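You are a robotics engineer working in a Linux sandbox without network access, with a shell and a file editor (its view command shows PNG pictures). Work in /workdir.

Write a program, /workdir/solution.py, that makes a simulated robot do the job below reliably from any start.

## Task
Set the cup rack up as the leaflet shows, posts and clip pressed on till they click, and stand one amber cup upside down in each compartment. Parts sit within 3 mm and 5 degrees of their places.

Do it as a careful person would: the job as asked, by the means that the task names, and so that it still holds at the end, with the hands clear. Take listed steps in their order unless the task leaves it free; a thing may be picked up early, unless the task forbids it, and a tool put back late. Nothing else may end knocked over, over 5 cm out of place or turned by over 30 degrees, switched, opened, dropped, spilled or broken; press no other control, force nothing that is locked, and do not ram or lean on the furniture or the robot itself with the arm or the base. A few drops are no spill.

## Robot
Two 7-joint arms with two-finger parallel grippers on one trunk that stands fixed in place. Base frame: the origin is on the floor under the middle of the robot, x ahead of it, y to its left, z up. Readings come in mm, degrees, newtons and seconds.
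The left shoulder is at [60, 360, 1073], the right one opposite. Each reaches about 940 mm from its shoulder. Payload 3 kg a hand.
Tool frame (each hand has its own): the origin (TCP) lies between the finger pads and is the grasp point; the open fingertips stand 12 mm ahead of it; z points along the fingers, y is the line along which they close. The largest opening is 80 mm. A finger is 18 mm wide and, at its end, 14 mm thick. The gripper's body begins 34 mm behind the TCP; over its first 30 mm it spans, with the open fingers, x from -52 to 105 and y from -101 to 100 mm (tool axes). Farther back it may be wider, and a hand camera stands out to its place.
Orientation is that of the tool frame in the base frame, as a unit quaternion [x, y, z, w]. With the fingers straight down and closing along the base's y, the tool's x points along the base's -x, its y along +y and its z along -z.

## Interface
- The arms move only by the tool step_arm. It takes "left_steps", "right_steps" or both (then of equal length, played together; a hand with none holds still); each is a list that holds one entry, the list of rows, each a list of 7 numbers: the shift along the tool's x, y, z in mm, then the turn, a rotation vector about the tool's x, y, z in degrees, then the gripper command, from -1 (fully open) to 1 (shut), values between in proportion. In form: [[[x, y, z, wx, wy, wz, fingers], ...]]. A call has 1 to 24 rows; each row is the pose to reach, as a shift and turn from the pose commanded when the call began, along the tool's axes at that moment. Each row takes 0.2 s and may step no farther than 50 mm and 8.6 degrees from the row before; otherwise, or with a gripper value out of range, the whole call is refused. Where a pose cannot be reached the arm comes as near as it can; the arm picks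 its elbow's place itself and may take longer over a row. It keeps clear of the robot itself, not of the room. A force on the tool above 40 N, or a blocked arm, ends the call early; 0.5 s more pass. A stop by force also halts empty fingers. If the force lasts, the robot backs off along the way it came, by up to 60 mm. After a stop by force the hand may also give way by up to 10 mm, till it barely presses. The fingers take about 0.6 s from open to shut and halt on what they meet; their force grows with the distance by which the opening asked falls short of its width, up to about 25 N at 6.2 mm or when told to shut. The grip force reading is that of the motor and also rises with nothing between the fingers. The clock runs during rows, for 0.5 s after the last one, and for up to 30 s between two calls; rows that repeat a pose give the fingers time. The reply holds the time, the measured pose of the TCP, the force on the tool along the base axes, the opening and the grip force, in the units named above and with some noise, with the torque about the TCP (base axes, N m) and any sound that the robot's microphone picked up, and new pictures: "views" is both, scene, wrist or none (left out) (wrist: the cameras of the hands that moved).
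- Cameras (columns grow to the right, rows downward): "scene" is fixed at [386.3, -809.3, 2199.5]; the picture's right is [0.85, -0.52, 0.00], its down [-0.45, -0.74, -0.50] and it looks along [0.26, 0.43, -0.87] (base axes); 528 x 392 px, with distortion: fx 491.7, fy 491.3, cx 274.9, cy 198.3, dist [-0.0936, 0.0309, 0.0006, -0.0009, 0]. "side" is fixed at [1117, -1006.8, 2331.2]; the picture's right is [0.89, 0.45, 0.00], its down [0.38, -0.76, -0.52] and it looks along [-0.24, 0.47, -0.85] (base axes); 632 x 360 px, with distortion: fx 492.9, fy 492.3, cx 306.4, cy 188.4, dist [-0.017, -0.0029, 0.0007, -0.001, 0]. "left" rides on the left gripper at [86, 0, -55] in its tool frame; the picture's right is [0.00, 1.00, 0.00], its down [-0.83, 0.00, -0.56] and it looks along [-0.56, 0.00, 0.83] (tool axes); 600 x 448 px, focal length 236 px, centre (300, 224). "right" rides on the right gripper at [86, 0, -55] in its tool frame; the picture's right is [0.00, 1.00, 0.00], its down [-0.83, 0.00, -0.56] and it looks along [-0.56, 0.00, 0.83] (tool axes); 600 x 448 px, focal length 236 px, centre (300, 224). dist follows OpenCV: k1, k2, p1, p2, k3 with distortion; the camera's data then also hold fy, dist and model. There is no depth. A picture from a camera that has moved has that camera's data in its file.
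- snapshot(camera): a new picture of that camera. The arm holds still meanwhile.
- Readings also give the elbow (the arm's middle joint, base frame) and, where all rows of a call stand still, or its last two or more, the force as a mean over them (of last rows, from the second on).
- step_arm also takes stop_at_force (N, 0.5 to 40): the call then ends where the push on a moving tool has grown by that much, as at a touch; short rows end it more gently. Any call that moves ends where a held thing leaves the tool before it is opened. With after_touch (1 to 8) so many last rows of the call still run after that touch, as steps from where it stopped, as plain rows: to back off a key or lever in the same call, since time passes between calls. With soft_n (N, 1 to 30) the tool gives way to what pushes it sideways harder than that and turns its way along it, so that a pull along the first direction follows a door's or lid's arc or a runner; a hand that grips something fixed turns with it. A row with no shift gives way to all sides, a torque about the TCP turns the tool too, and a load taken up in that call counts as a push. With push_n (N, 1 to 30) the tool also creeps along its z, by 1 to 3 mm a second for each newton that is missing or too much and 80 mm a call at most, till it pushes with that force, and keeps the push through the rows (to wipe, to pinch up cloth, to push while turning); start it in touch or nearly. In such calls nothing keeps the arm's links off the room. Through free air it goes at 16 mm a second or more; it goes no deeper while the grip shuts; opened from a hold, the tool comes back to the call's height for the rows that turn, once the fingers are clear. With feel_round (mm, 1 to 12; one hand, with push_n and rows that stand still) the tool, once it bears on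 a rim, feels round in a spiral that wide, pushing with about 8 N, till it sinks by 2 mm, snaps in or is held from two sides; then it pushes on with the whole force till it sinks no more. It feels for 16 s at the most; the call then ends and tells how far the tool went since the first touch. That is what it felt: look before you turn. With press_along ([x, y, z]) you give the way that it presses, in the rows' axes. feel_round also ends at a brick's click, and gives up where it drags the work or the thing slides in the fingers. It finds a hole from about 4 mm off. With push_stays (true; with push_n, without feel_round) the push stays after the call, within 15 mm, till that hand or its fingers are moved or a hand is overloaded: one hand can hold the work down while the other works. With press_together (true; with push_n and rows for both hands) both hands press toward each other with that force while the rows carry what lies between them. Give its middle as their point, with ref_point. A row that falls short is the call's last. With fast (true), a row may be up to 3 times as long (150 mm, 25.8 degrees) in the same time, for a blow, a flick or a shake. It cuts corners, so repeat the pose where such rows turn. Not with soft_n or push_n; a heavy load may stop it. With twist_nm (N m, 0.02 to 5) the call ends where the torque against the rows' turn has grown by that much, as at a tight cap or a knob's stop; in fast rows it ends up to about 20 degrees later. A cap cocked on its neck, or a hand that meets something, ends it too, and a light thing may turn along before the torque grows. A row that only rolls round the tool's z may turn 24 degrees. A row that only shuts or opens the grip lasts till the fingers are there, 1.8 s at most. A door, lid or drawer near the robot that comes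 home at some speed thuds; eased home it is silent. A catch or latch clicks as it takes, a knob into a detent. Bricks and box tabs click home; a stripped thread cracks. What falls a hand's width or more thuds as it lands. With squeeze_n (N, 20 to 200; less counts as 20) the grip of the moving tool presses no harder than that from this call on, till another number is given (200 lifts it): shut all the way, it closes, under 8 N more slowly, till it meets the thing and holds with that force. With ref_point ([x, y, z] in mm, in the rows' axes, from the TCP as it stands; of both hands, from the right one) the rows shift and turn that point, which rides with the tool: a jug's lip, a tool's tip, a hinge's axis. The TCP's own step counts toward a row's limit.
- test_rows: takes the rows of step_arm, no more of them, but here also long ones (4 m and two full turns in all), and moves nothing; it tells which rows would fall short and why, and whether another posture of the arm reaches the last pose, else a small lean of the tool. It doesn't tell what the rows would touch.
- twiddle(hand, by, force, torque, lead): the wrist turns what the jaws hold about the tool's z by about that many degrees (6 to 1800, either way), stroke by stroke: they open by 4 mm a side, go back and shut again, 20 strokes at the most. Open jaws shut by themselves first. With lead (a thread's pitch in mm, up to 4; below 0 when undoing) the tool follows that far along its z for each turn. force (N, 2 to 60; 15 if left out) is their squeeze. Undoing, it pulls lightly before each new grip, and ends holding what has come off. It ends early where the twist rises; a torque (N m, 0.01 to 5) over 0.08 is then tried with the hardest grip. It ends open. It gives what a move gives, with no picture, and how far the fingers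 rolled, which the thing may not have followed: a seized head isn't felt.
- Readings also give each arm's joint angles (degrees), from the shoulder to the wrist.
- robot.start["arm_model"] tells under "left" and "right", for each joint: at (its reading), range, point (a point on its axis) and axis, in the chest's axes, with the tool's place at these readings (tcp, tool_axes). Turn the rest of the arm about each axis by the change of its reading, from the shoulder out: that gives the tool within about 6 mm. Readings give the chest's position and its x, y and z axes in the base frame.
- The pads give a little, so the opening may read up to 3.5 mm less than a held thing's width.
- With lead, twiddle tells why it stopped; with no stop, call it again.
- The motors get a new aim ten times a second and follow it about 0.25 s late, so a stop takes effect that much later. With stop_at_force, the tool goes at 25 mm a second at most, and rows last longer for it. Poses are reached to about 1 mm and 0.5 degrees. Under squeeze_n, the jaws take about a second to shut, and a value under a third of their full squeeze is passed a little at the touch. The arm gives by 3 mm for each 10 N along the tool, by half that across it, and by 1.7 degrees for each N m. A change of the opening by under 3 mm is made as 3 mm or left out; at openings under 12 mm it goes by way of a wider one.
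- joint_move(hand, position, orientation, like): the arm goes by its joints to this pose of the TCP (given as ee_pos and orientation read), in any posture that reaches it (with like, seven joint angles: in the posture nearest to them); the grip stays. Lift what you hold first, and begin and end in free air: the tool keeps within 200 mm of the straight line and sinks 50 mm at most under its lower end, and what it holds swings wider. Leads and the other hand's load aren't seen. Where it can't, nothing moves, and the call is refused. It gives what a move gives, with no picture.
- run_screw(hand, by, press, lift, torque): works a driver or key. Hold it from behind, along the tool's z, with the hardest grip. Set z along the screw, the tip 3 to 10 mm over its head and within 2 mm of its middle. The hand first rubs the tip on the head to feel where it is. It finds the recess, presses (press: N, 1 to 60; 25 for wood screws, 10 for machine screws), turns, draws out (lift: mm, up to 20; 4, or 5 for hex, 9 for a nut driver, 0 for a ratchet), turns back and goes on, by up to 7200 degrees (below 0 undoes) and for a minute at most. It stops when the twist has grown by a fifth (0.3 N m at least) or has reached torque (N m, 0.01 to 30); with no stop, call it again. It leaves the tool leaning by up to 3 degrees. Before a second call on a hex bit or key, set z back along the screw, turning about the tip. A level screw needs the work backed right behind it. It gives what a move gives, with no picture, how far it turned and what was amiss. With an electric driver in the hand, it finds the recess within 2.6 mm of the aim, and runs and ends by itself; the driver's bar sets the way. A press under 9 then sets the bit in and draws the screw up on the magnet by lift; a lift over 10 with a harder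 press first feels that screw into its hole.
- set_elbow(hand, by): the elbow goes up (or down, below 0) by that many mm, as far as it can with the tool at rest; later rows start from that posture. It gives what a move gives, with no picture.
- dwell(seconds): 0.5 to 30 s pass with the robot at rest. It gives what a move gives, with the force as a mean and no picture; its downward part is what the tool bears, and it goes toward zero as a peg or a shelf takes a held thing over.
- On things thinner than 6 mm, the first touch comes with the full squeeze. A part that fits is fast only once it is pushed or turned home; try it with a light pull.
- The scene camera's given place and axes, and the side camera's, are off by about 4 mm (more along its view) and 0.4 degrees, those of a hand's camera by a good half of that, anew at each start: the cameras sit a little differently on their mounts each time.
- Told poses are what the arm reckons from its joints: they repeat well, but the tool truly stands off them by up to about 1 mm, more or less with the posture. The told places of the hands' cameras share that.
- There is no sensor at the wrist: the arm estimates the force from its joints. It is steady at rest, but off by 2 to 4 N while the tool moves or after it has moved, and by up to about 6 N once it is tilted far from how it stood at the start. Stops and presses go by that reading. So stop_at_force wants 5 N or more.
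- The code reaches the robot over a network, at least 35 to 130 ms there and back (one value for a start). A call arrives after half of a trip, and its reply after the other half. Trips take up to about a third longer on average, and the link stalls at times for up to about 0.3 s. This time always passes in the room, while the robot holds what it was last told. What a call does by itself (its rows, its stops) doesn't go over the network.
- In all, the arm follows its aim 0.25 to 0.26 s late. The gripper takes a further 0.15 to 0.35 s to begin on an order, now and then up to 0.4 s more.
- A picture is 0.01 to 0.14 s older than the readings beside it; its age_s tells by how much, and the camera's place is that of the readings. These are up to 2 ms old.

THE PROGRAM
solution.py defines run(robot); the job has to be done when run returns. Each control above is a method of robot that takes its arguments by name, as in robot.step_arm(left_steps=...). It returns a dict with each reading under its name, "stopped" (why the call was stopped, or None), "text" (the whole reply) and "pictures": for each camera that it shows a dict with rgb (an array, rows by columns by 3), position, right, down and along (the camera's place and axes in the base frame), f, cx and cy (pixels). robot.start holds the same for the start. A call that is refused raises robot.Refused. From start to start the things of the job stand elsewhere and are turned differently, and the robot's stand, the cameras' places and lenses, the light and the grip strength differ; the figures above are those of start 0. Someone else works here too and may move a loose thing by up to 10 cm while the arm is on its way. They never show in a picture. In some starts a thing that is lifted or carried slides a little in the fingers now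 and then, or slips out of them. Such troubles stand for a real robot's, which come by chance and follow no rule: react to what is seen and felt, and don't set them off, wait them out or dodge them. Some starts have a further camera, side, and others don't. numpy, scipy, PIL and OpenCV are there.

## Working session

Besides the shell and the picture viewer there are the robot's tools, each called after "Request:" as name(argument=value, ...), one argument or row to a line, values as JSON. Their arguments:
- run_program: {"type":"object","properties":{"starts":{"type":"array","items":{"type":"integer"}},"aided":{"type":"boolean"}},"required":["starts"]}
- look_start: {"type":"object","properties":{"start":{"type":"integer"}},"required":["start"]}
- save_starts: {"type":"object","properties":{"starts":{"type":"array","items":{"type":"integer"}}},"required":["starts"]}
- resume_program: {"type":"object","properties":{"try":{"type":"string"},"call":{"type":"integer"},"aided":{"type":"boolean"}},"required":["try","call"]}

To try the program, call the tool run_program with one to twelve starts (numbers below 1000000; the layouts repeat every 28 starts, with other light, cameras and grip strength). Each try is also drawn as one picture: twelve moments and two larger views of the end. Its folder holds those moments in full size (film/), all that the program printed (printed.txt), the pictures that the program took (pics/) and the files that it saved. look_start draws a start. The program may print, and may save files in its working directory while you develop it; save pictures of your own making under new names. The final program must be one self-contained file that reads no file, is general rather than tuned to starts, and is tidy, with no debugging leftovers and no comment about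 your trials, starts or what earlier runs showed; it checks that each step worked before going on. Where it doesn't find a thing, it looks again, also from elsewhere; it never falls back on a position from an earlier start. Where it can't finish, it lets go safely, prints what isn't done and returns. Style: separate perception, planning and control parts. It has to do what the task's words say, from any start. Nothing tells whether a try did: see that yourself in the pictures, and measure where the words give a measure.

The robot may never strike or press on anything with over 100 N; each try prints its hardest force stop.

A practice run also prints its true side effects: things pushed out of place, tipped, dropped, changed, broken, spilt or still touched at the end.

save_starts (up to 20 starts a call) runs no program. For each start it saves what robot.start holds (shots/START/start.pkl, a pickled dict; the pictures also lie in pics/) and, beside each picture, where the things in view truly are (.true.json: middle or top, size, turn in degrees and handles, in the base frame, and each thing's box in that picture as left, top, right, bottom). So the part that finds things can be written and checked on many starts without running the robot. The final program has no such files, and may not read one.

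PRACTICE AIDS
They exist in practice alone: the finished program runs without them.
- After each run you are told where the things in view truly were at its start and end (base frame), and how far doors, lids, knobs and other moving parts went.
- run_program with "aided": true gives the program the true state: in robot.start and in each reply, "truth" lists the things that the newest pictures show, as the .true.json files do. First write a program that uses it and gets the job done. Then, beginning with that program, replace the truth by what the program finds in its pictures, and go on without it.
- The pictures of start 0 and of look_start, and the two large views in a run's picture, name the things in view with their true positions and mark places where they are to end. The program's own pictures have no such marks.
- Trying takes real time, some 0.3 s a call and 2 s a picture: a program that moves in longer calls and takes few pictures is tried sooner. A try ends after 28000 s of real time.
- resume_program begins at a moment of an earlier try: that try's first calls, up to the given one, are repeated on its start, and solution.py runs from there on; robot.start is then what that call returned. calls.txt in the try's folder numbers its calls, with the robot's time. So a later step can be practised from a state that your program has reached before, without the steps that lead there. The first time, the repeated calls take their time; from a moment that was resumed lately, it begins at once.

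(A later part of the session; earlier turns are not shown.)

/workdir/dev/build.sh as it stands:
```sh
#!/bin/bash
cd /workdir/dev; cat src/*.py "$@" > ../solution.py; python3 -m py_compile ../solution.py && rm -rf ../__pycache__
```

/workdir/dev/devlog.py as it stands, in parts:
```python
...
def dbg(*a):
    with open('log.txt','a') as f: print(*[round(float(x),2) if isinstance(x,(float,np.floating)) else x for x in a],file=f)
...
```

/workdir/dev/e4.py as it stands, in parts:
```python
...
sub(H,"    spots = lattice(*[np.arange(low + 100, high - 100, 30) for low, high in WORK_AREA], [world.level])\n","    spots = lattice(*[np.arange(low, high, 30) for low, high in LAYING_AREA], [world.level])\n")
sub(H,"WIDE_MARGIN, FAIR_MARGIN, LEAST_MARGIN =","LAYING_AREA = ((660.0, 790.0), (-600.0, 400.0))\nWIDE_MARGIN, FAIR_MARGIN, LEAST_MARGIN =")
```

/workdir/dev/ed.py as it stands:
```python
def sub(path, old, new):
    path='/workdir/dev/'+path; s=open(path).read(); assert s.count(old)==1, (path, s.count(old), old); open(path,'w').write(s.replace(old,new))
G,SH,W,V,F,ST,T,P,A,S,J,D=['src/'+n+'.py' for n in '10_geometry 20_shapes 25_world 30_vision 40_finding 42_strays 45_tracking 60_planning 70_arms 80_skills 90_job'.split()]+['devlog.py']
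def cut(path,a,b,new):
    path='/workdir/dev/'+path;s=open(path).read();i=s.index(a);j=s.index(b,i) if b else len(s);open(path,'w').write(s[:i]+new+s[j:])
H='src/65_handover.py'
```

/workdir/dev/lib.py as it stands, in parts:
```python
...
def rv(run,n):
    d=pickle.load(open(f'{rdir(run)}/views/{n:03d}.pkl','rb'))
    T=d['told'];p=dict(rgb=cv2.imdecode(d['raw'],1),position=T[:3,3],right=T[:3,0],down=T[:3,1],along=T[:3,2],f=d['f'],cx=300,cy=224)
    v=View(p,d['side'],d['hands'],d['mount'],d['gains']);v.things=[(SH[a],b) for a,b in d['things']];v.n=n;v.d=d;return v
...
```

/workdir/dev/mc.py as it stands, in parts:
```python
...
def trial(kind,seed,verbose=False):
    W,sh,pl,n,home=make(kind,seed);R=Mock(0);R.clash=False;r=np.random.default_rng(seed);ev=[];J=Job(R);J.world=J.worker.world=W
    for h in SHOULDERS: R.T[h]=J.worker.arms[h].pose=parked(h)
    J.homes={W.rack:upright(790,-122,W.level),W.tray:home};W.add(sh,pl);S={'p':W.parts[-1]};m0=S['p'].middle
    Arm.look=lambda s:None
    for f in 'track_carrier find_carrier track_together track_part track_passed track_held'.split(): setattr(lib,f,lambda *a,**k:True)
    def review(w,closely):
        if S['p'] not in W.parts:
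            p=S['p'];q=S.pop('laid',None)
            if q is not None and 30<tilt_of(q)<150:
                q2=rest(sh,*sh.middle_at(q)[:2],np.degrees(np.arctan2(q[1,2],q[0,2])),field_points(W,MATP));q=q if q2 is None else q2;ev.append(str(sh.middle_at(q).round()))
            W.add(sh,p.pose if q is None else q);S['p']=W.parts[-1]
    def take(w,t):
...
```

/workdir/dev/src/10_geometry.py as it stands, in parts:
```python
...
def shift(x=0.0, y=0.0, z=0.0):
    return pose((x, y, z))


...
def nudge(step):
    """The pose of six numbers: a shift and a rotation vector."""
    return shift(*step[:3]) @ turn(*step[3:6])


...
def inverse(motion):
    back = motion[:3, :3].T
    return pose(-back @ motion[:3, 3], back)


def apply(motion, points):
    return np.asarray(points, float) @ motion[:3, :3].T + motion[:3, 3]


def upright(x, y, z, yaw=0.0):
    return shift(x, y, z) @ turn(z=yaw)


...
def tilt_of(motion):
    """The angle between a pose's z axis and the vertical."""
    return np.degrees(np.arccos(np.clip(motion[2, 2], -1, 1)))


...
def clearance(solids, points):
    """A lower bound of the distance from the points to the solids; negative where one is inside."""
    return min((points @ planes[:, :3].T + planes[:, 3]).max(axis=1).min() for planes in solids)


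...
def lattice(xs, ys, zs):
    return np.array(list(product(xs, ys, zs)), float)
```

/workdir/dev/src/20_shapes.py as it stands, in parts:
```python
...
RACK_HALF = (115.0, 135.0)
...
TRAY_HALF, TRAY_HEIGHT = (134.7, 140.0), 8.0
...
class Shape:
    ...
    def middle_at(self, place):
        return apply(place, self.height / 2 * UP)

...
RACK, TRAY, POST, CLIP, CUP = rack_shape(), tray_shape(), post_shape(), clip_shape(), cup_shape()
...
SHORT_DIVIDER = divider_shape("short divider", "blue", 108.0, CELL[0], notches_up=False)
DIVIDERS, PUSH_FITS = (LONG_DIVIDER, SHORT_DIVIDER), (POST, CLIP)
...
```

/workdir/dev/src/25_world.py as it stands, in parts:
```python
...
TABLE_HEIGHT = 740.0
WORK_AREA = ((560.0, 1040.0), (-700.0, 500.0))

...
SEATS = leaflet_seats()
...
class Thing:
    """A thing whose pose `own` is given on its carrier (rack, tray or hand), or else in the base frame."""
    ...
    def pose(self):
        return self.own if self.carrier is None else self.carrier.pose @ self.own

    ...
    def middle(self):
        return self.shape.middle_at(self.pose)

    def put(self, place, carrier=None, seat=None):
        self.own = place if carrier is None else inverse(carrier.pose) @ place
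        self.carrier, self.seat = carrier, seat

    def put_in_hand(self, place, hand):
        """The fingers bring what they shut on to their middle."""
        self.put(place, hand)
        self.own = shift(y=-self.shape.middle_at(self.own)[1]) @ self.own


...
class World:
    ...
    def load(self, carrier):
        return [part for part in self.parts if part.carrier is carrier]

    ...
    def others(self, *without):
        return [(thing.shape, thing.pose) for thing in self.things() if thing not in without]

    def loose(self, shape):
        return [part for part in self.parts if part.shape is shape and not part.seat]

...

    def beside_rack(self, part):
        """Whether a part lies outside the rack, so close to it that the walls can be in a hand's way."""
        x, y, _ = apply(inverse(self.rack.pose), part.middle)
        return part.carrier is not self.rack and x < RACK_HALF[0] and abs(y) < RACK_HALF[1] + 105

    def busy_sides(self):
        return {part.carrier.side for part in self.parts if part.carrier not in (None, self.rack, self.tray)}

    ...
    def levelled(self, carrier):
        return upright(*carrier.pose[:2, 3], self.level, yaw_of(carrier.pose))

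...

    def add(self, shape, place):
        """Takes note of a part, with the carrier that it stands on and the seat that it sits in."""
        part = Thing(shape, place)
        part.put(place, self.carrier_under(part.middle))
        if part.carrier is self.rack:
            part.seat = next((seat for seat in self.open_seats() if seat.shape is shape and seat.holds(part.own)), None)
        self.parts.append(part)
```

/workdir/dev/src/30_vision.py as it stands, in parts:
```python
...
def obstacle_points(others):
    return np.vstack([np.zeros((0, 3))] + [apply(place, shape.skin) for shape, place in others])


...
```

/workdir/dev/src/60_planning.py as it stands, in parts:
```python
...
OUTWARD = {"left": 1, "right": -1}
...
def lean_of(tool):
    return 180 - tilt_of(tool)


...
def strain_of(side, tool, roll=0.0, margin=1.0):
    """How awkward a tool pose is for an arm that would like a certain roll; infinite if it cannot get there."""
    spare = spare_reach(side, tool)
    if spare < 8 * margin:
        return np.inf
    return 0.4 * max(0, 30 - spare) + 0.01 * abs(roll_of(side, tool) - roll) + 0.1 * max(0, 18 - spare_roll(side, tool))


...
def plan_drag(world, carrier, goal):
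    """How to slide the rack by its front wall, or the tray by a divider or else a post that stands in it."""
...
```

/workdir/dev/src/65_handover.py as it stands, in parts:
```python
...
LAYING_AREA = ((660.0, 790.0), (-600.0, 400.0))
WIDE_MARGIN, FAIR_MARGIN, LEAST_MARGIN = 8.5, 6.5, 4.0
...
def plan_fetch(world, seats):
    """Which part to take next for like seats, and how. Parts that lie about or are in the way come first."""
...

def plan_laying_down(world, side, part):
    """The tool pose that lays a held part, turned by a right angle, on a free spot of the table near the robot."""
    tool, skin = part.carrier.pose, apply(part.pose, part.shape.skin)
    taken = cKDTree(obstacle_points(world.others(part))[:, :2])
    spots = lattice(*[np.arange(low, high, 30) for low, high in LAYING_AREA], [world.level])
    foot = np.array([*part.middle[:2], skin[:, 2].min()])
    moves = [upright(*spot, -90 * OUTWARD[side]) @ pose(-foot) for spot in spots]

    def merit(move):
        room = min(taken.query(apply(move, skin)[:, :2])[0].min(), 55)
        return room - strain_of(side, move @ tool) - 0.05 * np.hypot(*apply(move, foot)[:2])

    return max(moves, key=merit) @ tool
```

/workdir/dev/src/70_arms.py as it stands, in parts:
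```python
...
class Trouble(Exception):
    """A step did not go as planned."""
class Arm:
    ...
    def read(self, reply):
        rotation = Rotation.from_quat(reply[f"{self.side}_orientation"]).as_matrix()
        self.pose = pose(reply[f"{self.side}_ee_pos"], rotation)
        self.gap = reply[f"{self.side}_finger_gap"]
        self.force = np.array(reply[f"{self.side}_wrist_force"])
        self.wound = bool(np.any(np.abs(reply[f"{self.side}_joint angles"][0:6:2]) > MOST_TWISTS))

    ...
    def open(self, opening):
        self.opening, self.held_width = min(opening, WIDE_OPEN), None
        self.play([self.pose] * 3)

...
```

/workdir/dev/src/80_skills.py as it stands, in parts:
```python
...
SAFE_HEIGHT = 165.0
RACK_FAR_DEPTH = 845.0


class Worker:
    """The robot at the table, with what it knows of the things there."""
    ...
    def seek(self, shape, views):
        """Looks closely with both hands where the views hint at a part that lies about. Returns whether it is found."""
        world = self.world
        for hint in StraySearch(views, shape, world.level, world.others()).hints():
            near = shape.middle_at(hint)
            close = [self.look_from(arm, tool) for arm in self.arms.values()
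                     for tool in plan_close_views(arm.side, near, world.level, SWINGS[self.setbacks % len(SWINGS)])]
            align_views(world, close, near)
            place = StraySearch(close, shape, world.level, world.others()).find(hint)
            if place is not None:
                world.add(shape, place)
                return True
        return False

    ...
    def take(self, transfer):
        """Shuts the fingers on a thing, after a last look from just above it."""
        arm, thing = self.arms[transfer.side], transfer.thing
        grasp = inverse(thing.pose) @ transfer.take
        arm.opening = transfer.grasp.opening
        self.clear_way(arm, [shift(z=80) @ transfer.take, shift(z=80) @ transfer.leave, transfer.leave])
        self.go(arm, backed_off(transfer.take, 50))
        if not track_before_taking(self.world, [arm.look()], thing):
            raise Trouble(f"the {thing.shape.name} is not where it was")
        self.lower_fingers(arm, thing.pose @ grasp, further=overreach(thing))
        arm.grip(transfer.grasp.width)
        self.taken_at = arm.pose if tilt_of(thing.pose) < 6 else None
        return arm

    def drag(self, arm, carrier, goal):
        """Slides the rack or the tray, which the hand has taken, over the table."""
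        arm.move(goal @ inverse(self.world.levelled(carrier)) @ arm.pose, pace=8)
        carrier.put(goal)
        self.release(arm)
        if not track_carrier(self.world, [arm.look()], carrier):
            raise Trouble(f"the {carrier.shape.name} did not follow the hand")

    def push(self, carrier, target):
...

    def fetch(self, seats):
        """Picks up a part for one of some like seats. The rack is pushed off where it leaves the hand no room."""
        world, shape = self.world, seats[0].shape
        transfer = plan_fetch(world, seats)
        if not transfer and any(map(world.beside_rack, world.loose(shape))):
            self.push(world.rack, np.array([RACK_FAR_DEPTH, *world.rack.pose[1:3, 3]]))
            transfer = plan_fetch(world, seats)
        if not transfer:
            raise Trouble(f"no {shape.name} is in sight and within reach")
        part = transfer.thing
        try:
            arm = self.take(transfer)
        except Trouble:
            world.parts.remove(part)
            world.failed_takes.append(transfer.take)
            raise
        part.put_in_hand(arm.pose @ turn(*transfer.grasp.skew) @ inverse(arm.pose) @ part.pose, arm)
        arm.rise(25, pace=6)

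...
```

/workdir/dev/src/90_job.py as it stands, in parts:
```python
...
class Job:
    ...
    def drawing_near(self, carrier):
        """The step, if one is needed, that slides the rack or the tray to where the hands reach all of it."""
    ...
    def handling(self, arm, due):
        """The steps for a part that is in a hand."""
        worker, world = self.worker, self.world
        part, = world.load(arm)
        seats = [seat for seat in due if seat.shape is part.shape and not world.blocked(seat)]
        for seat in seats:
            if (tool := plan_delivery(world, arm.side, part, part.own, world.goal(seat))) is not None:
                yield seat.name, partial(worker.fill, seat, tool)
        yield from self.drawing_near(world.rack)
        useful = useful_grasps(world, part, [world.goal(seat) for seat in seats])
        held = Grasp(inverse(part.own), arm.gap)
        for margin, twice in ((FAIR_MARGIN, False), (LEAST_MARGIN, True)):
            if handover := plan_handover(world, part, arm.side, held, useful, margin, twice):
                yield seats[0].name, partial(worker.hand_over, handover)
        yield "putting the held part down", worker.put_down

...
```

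```bash
cd /workdir/dev; cat > e5.py <<'E'
from ed import *
sub(W,"WORK_AREA = (","TABLE_EDGE = 585.0\nWORK_AREA = (")
s=open(W).read();a=s.index("    def beside_rack");b=s.index("    def busy_sides")
open(W,'w').write(s[:a]+'''    def rack_overhangs(self):
        return self.rack.pose[0, 3] - RACK_HALF[0] < TABLE_EDGE - 40

    def with_rack_at(self, place):
        """The table as it would be with the rack elsewhere."""
        rack = Thing(RACK, place)
        return replace(self, rack=rack, parts=[replace(part, carrier=rack) if part.carrier is self.rack else part
                                               for part in self.parts])

'''+s[b:])
sub(H,"WIDE_MARGIN, FAIR_MARGIN, LEAST_MARGIN =","RACK_ASIDE_DEPTHS = (630.0, 845.0)\nWIDE_MARGIN, FAIR_MARGIN, LEAST_MARGIN =")
sub(H,"def plan_laying_down(",'''def plan_making_room(world, seats):
    """A free place for the rack at which it leaves a hand the room to take the next part; or None."""
    obstacles = obstacle_points(world.others(world.rack, *world.load(world.rack)))
    places = [shift(depth - world.rack.pose[0, 3]) @ world.levelled(world.rack) for depth in RACK_ASIDE_DEPTHS]
    return next((place for place in places if clearance(RACK.solids, apply(inverse(place), obstacles)) > -2
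                 and plan_fetch(world.with_rack_at(place), seats)), None)


def plan_laying_down(''')
sub(S,"RACK_FAR_DEPTH = 845.0\n","")
s=open(S).read();a=s.index("    def fetch(");b=s.index("        if not transfer:\n            raise Trouble(f\"no {shape")
open(S,'w').write(s[:a]+'''    def make_room(self, place):
        rack = self.world.rack
        if place[0, 3] > rack.pose[0, 3]:
            self.push(rack, place[:3, 3])
        elif transfer := plan_drag(self.world, rack, place):
            self.drag(self.take(transfer), rack, place)

    def fetch(self, seats):
        """Picks up a part for one of some like seats. The rack is slid aside where it leaves the hand no room."""
        world, shape = self.world, seats[0].shape
        transfer = plan_fetch(world, seats)
        if not transfer and (place := plan_making_room(world, seats)) is not None:
            self.make_room(place)
            transfer = plan_fetch(world, seats)
'''+s[b:])
sub(J,"        for seat in seats:\n            if (tool","        for seat in [] if world.rack_overhangs() else seats:\n            if (tool")
sub(J,"        if due:\n            yield from self.drawing_near(world.rack)","        if due and not world.rack_overhangs():\n            yield from self.drawing_near(world.rack)")
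E
python3 e5.py; grep -n "def clearance" -A8 src/*.py | cut -c1-160; cat > t13.py <<'E'
from lib import *
for n in(115,165,201,238):
    while True:
        try: v=rv((23,113),n);break
        except FileNotFoundError: n+=1
    W=World(level=v.d['level']);T=v.things;W.rack=Thing(RACK,T[0][1]);W.tray=Thing(TRAY,T[1][1])
    for (sh,pl),(c,s) in list(zip(T,v.d['tags']))[2:]:
        p=Thing(sh,pl);p.put(pl,{'rack':W.rack,'tray':W.tray}.get(c),next((x for x in SEATS if x.name==s),None));W.parts.append(p)
    W=W.with_rack_at(upright(695,-122,W.level));print(n,[(p.middle,p.pose[:3,1]) for p in W.loose(SHORT_DIVIDER)])
    for d in(695,650,630,845):
        t=plan_fetch(W.with_rack_at(upright(d,-122,W.level)),[SEATS[3]]);print('  ',d,t and (t.side,t.take[:3,3],round(lean_of(t.take)),t.grasp.slack,t.grasp.skew))
    r=plan_making_room(W,[SEATS[3]]);print(r is not None and r[:3,3])
E
OMP_NUM_THREADS=1 python3 t13.py
```

```text
src/10_geometry.py:122:def clearance(solids, points):
src/10_geometry.py-123-    """A lower bound of the distance from the points to the solids; negative where one is inside."""
src/10_geometry.py-124-    return min((points @ planes[:, :3].T + planes[:, 3]).max(axis=1).min() for planes in solids)
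src/10_geometry.py-125-
src/10_geometry.py-126-
src/10_geometry.py-127-# An outline is an array of edge samples: a point, the direction of the edge there, and the
src/10_geometry.py-128-# direction toward its brighter side (zero where that depends on what lies behind).
src/10_geometry.py-129-
src/10_geometry.py-130-def line(start, end, spacing=4.0, bright=(0, 0, 0)):
119 [(array([804.09,  72.23, 748.15]), array([ 0.96,  0.29, -0.  ]))]
   695 None
   650 None
   630 None
   845 None
False
168 [(array([802.69,  73.31, 750.53]), array([ 0.96,  0.29, -0.  ]))]
   695 ('left', array([780.3 ,  66.2 , 762.54]), 1, 21, (0, 0, -28))
   650 ('left', array([780.3 ,  66.2 , 762.54]), 1, 15, (0, 0, 0))
   630 ('left', array([757.81,  59.37, 762.55]), 1, 15, (0, 0, 0))
   845 ('left', array([712.84,  45.7 , 762.58]), 1, 21, (0, 0, 28))
[ 630.   -122.    740.11]
206 [(array([798.51,  82.6 , 748.77]), array([ 0.71,  0.7 , -0.  ]))]
   695 None
   650 None
   630 None
   845 None
False
243 [(array([799.36,  85.58, 748.86]), array([ 0.84,  0.55, -0.  ]))]
   695 None
   650 None
   630 None
   845 None
False
```

```bash
cd /workdir/dev; cat > e6.py <<'E'
from ed import *
sub(W,"    def add(self, shape, place):",'''    def settled(self, shape, place):
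        """The pose of a part, raised out of the table or the tray if it was seen a little too low."""
        skin = apply(place, shape.skin)
        on_tray = np.all(np.abs(apply(inverse(self.tray.pose), skin)[:, :2]) + 6 < TRAY_HALF, axis=1)
        floor = np.where(on_tray, max(self.level, self.tray.pose[2, 3]) + TRAY_HEIGHT, self.level)
        return shift(z=np.clip(np.max(floor - skin[:, 2]), 0, 4)) @ place

    def add(self, shape, place):''')
sub(S,"                world.add(shape, place)\n","                world.add(shape, world.settled(shape, place))\n")
sub('mc.py',"W.add(sh,pl);S=","noisy=lambda q:W.settled(sh,pose(sh.middle_at(q))@nudge(r.normal(0,(1,1,1.5,.8,.8,.8)))@pose(-sh.middle_at(q))@q);W.add(sh,noisy(pl));S=")
sub('mc.py',"W.add(sh,p.pose if q is None else q)","W.add(sh,p.pose if q is None else noisy(q))")
sub('t13.py',"p=Thing(sh,pl);","pl=W.settled(sh,pl);p=Thing(sh,pl);")
E
python3 e6.py; export OMP_NUM_THREADS=1; python3 t13.py; (timeout 500 python3 mc.py short,long 0 50 > /tmp/m1.txt 2>&1) & timeout 500 python3 mc.py post,cup 0 30 > /tmp/m2.txt 2>&1; wait; cut -c1-250 /tmp/m1.txt /tmp/m2.txt
```

```text
119 [(array([804.09,  72.23, 749.69]), array([ 0.96,  0.29, -0.  ]))]
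   695 None
   650 ('left', array([759.27,  58.25, 761.89]), 1, 13, (0, 0, -14))
   630 ('left', array([759.27,  58.25, 761.89]), 1, 7, (0, 0, 0))
   845 ('left', array([714.32,  44.51, 762.09]), 1, 21, (0, 0, 28))
[ 630.   -122.    740.11]
168 [(array([802.69,  73.31, 750.53]), array([ 0.96,  0.29, -0.  ]))]
   695 ('left', array([780.3 ,  66.2 , 762.54]), 1, 21, (0, 0, -28))
   650 ('left', array([780.3 ,  66.2 , 762.54]), 1, 15, (0, 0, 0))
   630 ('left', array([757.81,  59.37, 762.55]), 1, 15, (0, 0, 0))
   845 ('left', array([712.84,  45.7 , 762.58]), 1, 21, (0, 0, 28))
[ 630.   -122.    740.11]
206 [(array([798.51,  82.6 , 749.91]), array([ 0.71,  0.7 , -0.  ]))]
   695 ('left', array([781.95,  65.99, 761.97]), 1, 15, (0, 0, 0))
   650 ('left', array([765.24,  49.46, 762.04]), 1, 15, (0, 0, 0))
   630 ('left', array([748.53,  32.94, 762.1 ]), 1, 15, (0, 0, 0))
   845 ('left', array([781.95,  65.99, 761.97]), 1, 21, (0, 0, -28))
False
243 [(array([799.36,  85.58, 750.05]), array([ 0.84,  0.55, -0.  ]))]
   695 ('left', array([779.69,  72.73, 762.07]), 0, 13, (0, 0, -14))
   650 ('left', array([760.  ,  59.91, 762.09]), 0, 15, (0, 0, 0))
   630 ('left', array([760.  ,  59.91, 762.09]), 0, 15, (0, 0, 0))
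   845 ('left', array([799.39,  85.54, 762.05]), 0, 21, (0, 0, -28))
[ 845.   -122.    740.11]
FAIL short23 n3 [868. 146. 749.] yaw-174 t79 dragtray pushrack {'no short divider is in sight': 6} 19s
== short 49 of 50 put down 0 116 s
== long 50 of 50 put down 0 70 s
FAIL post16 n4 [880.  22. 751.] yaw33 t90 pushrack {'no post is in sight and with': 6} 21s
== post 29 of 30 put down 0 81 s
== cup 30 of 30 put down 0 129 s
```

```bash
cd /workdir/dev; cat > e7.py <<'E'
from ed import *
s=open(H).read();a=s.index("def plan_making_room");b=s.index("def plan_laying_down")
open(H,'w').write(s[:a]+'''def skew_of(transfer):
    return np.abs(transfer.grasp.skew).max() if transfer else np.inf


def plan_making_room(world, seats, skew):
    """A free place for the rack at which the next part can be taken with less skew; or None."""
    obstacles = obstacle_points(world.others(world.rack, *world.load(world.rack)))
    places = [shift(depth - world.rack.pose[0, 3]) @ world.levelled(world.rack) for depth in RACK_ASIDE_DEPTHS]
    return next((place for place in places if clearance(RACK.solids, apply(inverse(place), obstacles)) > -2
                 and skew_of(plan_fetch(world.with_rack_at(place), seats)) < skew), None)


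'''+s[b:])
sub(S,"if not transfer and (place := plan_making_room(world, seats)) is not None:","if skew_of(transfer) > 20 and (place := plan_making_room(world, seats, skew_of(transfer))) is not None:")
E
python3 e7.py; cat > room.py <<'E'


# ---- development: exercise make_room ----
_fetch3=Worker.fetch
_rm={'left short divider','far left cup'}
def _fr(self,seats):
    if seats[0].name in _rm:
        _rm.discard(seats[0].name);w=self.world;dbg('ROOM forced');self.make_room(shift(630-w.rack.pose[0,3])@w.levelled(w.rack))
    _fetch3(self,seats)
Worker.fetch=_fr;_fr.__code__=_fr.__code__.replace(co_name='wrapped')
E
export OMP_NUM_THREADS=1; (timeout 550 python3 mc.py short,clip 0 20 > /tmp/m1.txt 2>&1) & timeout 500 python3 mc.py post,cup 30 70 > /tmp/m2.txt 2>&1; wait; cut -c1-250 /tmp/m1.txt /tmp/m2.txt; awk 'length>120{print FILENAME": "FNR}' src/*.py; ./build.sh devlog.py drop.py room.py
```

```text
== short 20 of 20 put down 0 34 s
Traceback (most recent call last):
  File "/workdir/dev/mc.py", line 81, in <module>
    ok,line,ev=trial(kind,s);n+=ok;d+='down' in ev
               ~~~~~^^^^^^^^
  File "/workdir/dev/mc.py", line 71, in trial
    with contextlib.redirect_stdout(out): J.work()
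                                          ~~~~~~^^
  File "/workdir/dev/src/90_job.py", line 114, in work
    any(self.attempt("looking again", partial(self.recover, step[0])) for _ in SWINGS)
    ~~~^^^^^^^^^^^^^^^^^^^^^^^^^^^^^^^^^^^^^^^^^^^^^^^^^^^^^^^^^^^^^^^^^^^^^^^^^^^^^^^
  File "/workdir/dev/src/90_job.py", line 114, in <genexpr>
    any(self.attempt("looking again", partial(self.recover, step[0])) for _ in SWINGS)
        ~~~~~~~~~~~~^^^^^^^^^^^^^^^^^^^^^^^^^^^^^^^^^^^^^^^^^^^^^^^^^
  File "/workdir/dev/src/90_job.py", line 99, in attempt
    action()
    ~~~~~~^^
  File "/workdir/dev/src/90_job.py", line 109, in recover
    self.worker.review(closely=self.setbacks[words] in (3, 5))
    ~~~~~~~~~~~~~~~~~~^^^^^^^^^^^^^^^^^^^^^^^^^^^^^^^^^^^^^^^^
  File "/workdir/dev/mc.py", line 48, in review
    q2=rest(sh,*sh.middle_at(q)[:2],np.degrees(np.arctan2(q[1,2],q[0,2])),field_points(W,MATP));q=q if q2 is None else q2;ev.append(str(sh.middle_at(q).round()))
  File "/workdir/dev/mc.py", line 14, in rest
    z,p,q=r.x
    ^^^^^
TypeError: cannot unpack non-iterable NoneType object
== post 40 of 40 put down 0 132 s
== cup 40 of 40 put down 0 143 s
```

```bash
cd /workdir/dev; python3 - <<'E'
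from ed import *
sub('mc.py',"    z,p,q=r.x\n","    if r.x is None: print('rest?',x,y,len(L),r.message,file=sys.stderr);return None\n    z,p,q=r.x\n")
E
export OMP_NUM_THREADS=1; (timeout 550 python3 mc.py clip = 0 1 2 3 4 5 6 7 8 9 > /tmp/m1.txt 2>&1) & timeout 550 python3 mc.py clip = 10 11 12 13 14 15 16 17 18 19 > /tmp/m2.txt 2>&1; wait; cut -c1-230 /tmp/m1.txt /tmp/m2.txt
```

```text
ok   clip0 n8 [644.  42. 748.] yaw113 t90 L15/39 down [750. 210. 755.] L15/39 > {'no clip is in sight and with': 1} 5s CLASH
ok   clip1 n8 [629.  58. 753.] yaw-83 t110 L13/39 >  0s CLASH
ok   clip2 n8 [674.  39. 751.] yaw-133 t98 pushrack L12/39 dragrack >  10s CLASH
ok   clip3 n8 [666.  57. 755.] yaw-122 t107 L13/39 >  5s CLASH
ok   clip4 n8 [690.  54. 757.] yaw-47 t104 R46/39 down [660. 240. 752.] L27/39 > {'no clip is in sight and with': 1} 19s CLASH
ok   clip5 n8 [733.  85. 755.] yaw80 t90 pushrack L14/30 dragrack down [ 733. -123.  797.] R1/39 > {'the load slipped in the left': 1, 'no clip is in sight and with': 1} 17s CLASH
ok   clip6 n8 [668.  45. 754.] yaw24 t67 pushrack R9/39 dragrack down [733. -42. 797.] L14/39 > {'the load slipped in the righ': 1, 'no clip is in sight and with': 1} 43s CLASH
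ok   clip7 n8 [673.  40. 752.] yaw18 t84 R8/30 down [660.  60. 755.] R1/39 > {'no clip is in sight and with': 1} 5s CLASH
ok   clip8 n8 [724.  47. 753.] yaw94 t69 R6/39 down [660.  90. 752.] pushrack L7/39 dragrack > {'no clip is in sight and with': 1} 29s CLASH
ok   clip9 n8 [699.  86. 755.] yaw-66 t90 L1/39 >  8s CLASH
== clip 10 of 10 put down 6 141 s
ok   clip10 n8 [655.  52. 747.] yaw-156 t90 R0/30 down [660.  60. 747.] L16/39 > {'no clip is in sight and with': 1} 3s CLASH
ok   clip11 n8 [662.  60. 755.] yaw-142 t116 L7/39 >  2s CLASH
rest? 518.0 -108.23376729507339 0 The problem is unbounded. (HiGHS Status 10: model_status is Unbounded; primal_status is Feasible)
ok   clip12 n8 [685.  91. 756.] yaw151 t90 dragrack R29/39 dragrack down [ 518. -108.  786.] L29/39 > {'the load slipped in the righ': 1, 'no clip is in sight and with': 1} 15s CLASH
ok   clip13 n8 [680.  48. 756.] yaw95 t90 R1/39 down [660.  30. 747.] R16/30 down [690. 150. 766.] L14/39 > {'no clip is in sight and with': 2} 15s CLASH
ok   clip14 n8 [670.  45. 748.] yaw21 t90 R2/30 down [660. -30. 797.] R15/39 > {'no clip is in sight and with': 1} 4s CLASH
ok   clip15 n8 [647.  71. 748.] yaw152 t90 L16/30 down [660.  60. 747.] pushrack L14/39 dragrack down [ 733. -113.  797.] L16/39 > {'no clip is in sight and with': 2, 'the load slipped in the left': 1} 37s CLASH
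ok   clip16 n8 [638.  51. 753.] yaw11 t92 R5/30 down [660. -30. 797.] R16/39 > {'no clip is in sight and with': 1} 8s CLASH
ok   clip17 n8 [688.  38. 753.] yaw84 t65 R6/39 down [ 750. -600.  747.] pushrack R1/30 dragrack down [733. -52. 797.] R17/39 > {'no clip is in sight and with': 2, 'the load slipped in the righ': 1} 132s CLASH
ok   clip18 n8 [660.  49. 754.] yaw31 t72 L16/39 down [ 660. -600.  747.] R14/39 > {'no clip is in sight and with': 1} 21s CLASH
ok   clip19 n8 [674.  79. 753.] yaw-8 t71 L13/30 down [780. 210. 755.] L14/39 > {'no clip is in sight and with': 1} 7s CLASH
== clip 10 of 10 put down 9 244 s
```

```bash
cd /workdir/dev; cat > e8.py <<'E'
from ed import *
sub(H,'''def skew_of(transfer):
    return np.abs(transfer.grasp.skew).max() if transfer else np.inf
''','''def skew_of(transfer):
    """By how much the fingers have to turn a divider, which follows them less readily than the small parts do."""
    return abs(transfer.grasp.skew[2]) * (transfer.thing.shape in DIVIDERS) if transfer else np.inf
''')
s=open(H).read();a=s.index("def plan_laying_down")
open(H,'w').write(s[:a]+'''def plan_laying_down(world, side, part):
    """The tool pose that lays a held part on a free spot near the robot, if possible turned by a right angle."""
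    tool, skin = part.carrier.pose, apply(part.pose, part.shape.skin)
    taken = cKDTree(obstacle_points(world.others(part))[:, :2])
    spots = lattice(*[np.arange(low, high, 30) for low, high in LAYING_AREA], [world.level])
    options = []
    for spot, (yaw, cost) in product(spots, ((-90, 0), (90, 6), (0, 12))):
        move = upright(*spot, yaw * OUTWARD[side]) @ shift(*-part.middle[:2], -skin[:, 2].min())
        room = min(taken.query(apply(move, skin)[:, :2])[0].min(), 55)
        options.append((cost - room + strain_of(side, move @ tool) + 0.05 * np.hypot(*spot[:2]), move @ tool))
    return min(options, key=lambda option: option[0])[1]


''')
E
python3 e8.py; grep -n "width" mock.py | cut -c1-240
```

```text
7:        s.T={h:pose(s.start[h+'_ee_pos'],Rotation.from_quat(s.start[h+'_orientation']).as_matrix()) for h in SHOULDERS};s.gap={h:80. for h in SHOULDERS};s.width=0
16:                s.T[h]=s.T[h]@prev;g=(1-r[6])*40;s.gap[h]=g if g>0 else s.width;s.t+=.2*len(st[0])+.6
31:    def take(w,t): R.width=t.grasp.width-1;plans.append(f'{t.side[0].upper()}{t.cost:.0f}');return _take(w,t)
```

```bash
cd /workdir/dev; sed -i 's/s.gap\[h\]=g if g>0 else s.width;/s.gap[h]=g if g>0 else s.gap[h] if s.shut.get(h) else s.width;s.shut[h]=g<=0;/; s/;s.width=0$/;s.width=0;s.shut={}/' mock.py
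export OMP_NUM_THREADS=1; (timeout 550 python3 mc.py clip = 0 1 2 3 4 5 6 7 8 9 > /tmp/m1.txt 2>&1) & timeout 550 python3 mc.py clip = 10 11 12 13 14 15 16 17 18 19 > /tmp/m2.txt 2>&1; wait; cat /tmp/m1.txt /tmp/m2.txt | sed "s/'no clip is in sight and with'/no/; s/CLASH//" | cut -c1-200
```

```text
ok   clip0 n8 [644.  42. 748.] yaw113 t90 L15/39 down [780. 210. 755.] L15/39 > {no: 1} 10s 
ok   clip1 n8 [629.  58. 753.] yaw-83 t110 L13/39 >  1s 
ok   clip2 n8 [674.  39. 751.] yaw-133 t98 pushrack L12/39 dragrack >  20s 
ok   clip3 n8 [666.  57. 755.] yaw-122 t107 L13/39 >  9s 
ok   clip4 n8 [690.  54. 757.] yaw-47 t104 R46/39 down [ 660. -600.  747.] R2/39 down [ 660. -600.  747.] R1/39 > {no: 2} 37s 
ok   clip5 n8 [733.  85. 755.] yaw80 t90 L1/39 down [780. 210. 755.] L1/39 > {no: 1} 3s 
ok   clip6 n8 [668.  45. 754.] yaw24 t67 pushrack R9/39 dragrack down [733. -42. 797.] L14/39 > {no: 1} 55s 
ok   clip7 n8 [673.  40. 752.] yaw18 t84 R8/30 down [ 660. -600.  747.] R1/39 > {no: 1} 5s 
ok   clip8 n8 [724.  47. 753.] yaw94 t69 R6/39 down [ 660. -600.  747.] R15/39 > {no: 1} 32s 
ok   clip9 n8 [699.  86. 755.] yaw-66 t90 L1/39 >  1s 
== clip 10 of 10 put down 6 173 s
ok   clip10 n8 [655.  52. 747.] yaw-156 t90 R0/30 down [ 720. -600.  747.] R14/39 > {no: 1} 7s 
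ok   clip11 n8 [662.  60. 755.] yaw-142 t116 L7/39 >  3s 
ok   clip12 n8 [685.  91. 756.] yaw151 t90 R1/39 >  2s 
ok   clip13 n8 [680.  48. 756.] yaw95 t90 R1/39 down [ 660. -600.  747.] R15/39 > {no: 1} 15s 
ok   clip14 n8 [670.  45. 748.] yaw21 t90 R2/30 down [ 660. -600.  747.] R15/39 > {no: 1} 6s 
ok   clip15 n8 [647.  71. 748.] yaw152 t90 L16/30 down [780. 210. 755.] L14/39 > {no: 1} 8s 
ok   clip16 n8 [638.  51. 753.] yaw11 t92 R5/30 down [ 720. -600.  747.] R1/39 down [ 660. -600.  747.] R1/39 down [ 720. -600.  747.] R1/39 down [ 660. -600.  747.] {no: 5} 96s 
ok   clip17 n8 [688.  38. 753.] yaw84 t65 R6/39 down [ 660. -600.  747.] R14/39 > {no: 1} 25s 
ok   clip18 n8 [660.  49. 754.] yaw31 t72 L16/39 down [660. 390. 747.] L1/39 > {no: 1} 33s 
ok   clip19 n8 [674.  79. 753.] yaw-8 t71 L13/30 down [780. 210. 755.] L14/39 > {no: 1} 6s 
== clip 10 of 10 put down 8 202 s
```

```bash
cd /workdir/dev; cat > e9.py <<'E'
from ed import *
sub(S,"        self.taken_at = arm.pose if tilt_of(thing.pose) < 6 else None\n","")
sub(S,"            raise\n        part.put_in_hand(","            raise\n        self.taken_at = arm.pose if tilt_of(part.pose) < 6 else None\n        part.put_in_hand(")
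E
python3 e9.py; cat > t14.py <<'E'
from lib import *
ims=[]
for s in sorted(int(d.split('/')[-1]) for d in glob.glob('/workdir/shots/*'))[:18]:
    p=pickle.load(open(f'/workdir/shots/{s}/start.pkl','rb'))['pictures']['scene']
    X=lattice(np.arange(1100,500,-4),np.arange(650,-850,-4),[740]).reshape(150,375,3)
    R=np.array([p[k] for k in('right','down','along')]);c=(X.reshape(-1,3)-p['position'])@R.T
    uv=cv2.projectPoints(c,np.zeros(3),np.zeros(3),np.array([[p['f'],0,p['cx']],[0,p.get('fy',p['f']),p['cy']],[0,0,1]]),np.array(p.get('dist',[0]*5),float))[0].reshape(150,375,2).astype(np.float32)
    im=cv2.remap(np.asarray(p['rgb']),uv[...,0],uv[...,1],cv2.INTER_LINEAR)
    (a,b),(c,d)=LAYING_AREA;cv2.rectangle(im,(int((650-c)/4),int((1100-a)/4)),(int((650-d)/4),int((1100-b)/4)),(255,0,255),1);ims.append(im)
cv2.imwrite('/tmp/area.png',np.vstack([np.hstack(ims[i:i+3]) for i in range(0,len(ims)-2,3)])[...,::-1])
E
python3 t14.py
```

```text
(no output)
```

View /tmp/area.png

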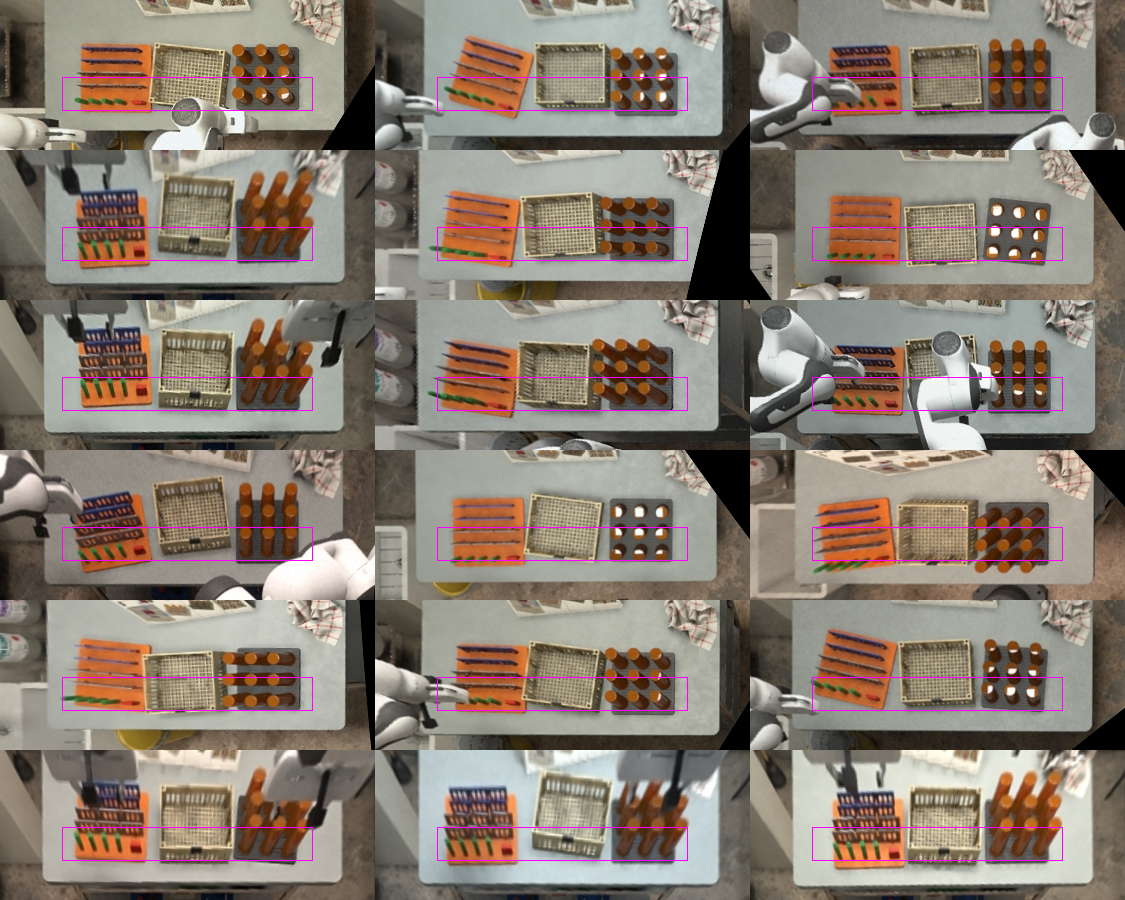

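```bash
cd /workdir/dev; OMP_NUM_THREADS=1 python3 mock.py 0 | cut -c1-150; ./build.sh devlog.py drop.py room.py
```

```text
The rack is set up and filled.
0 t 508 201 100 spare 16.2  cpu 8 R1 L-1 R12 L1 L9 L7 L8 R2 L5 L0 L3 L1 R2 R1 R1 R1 R1 R1 R4 R4 R4
```

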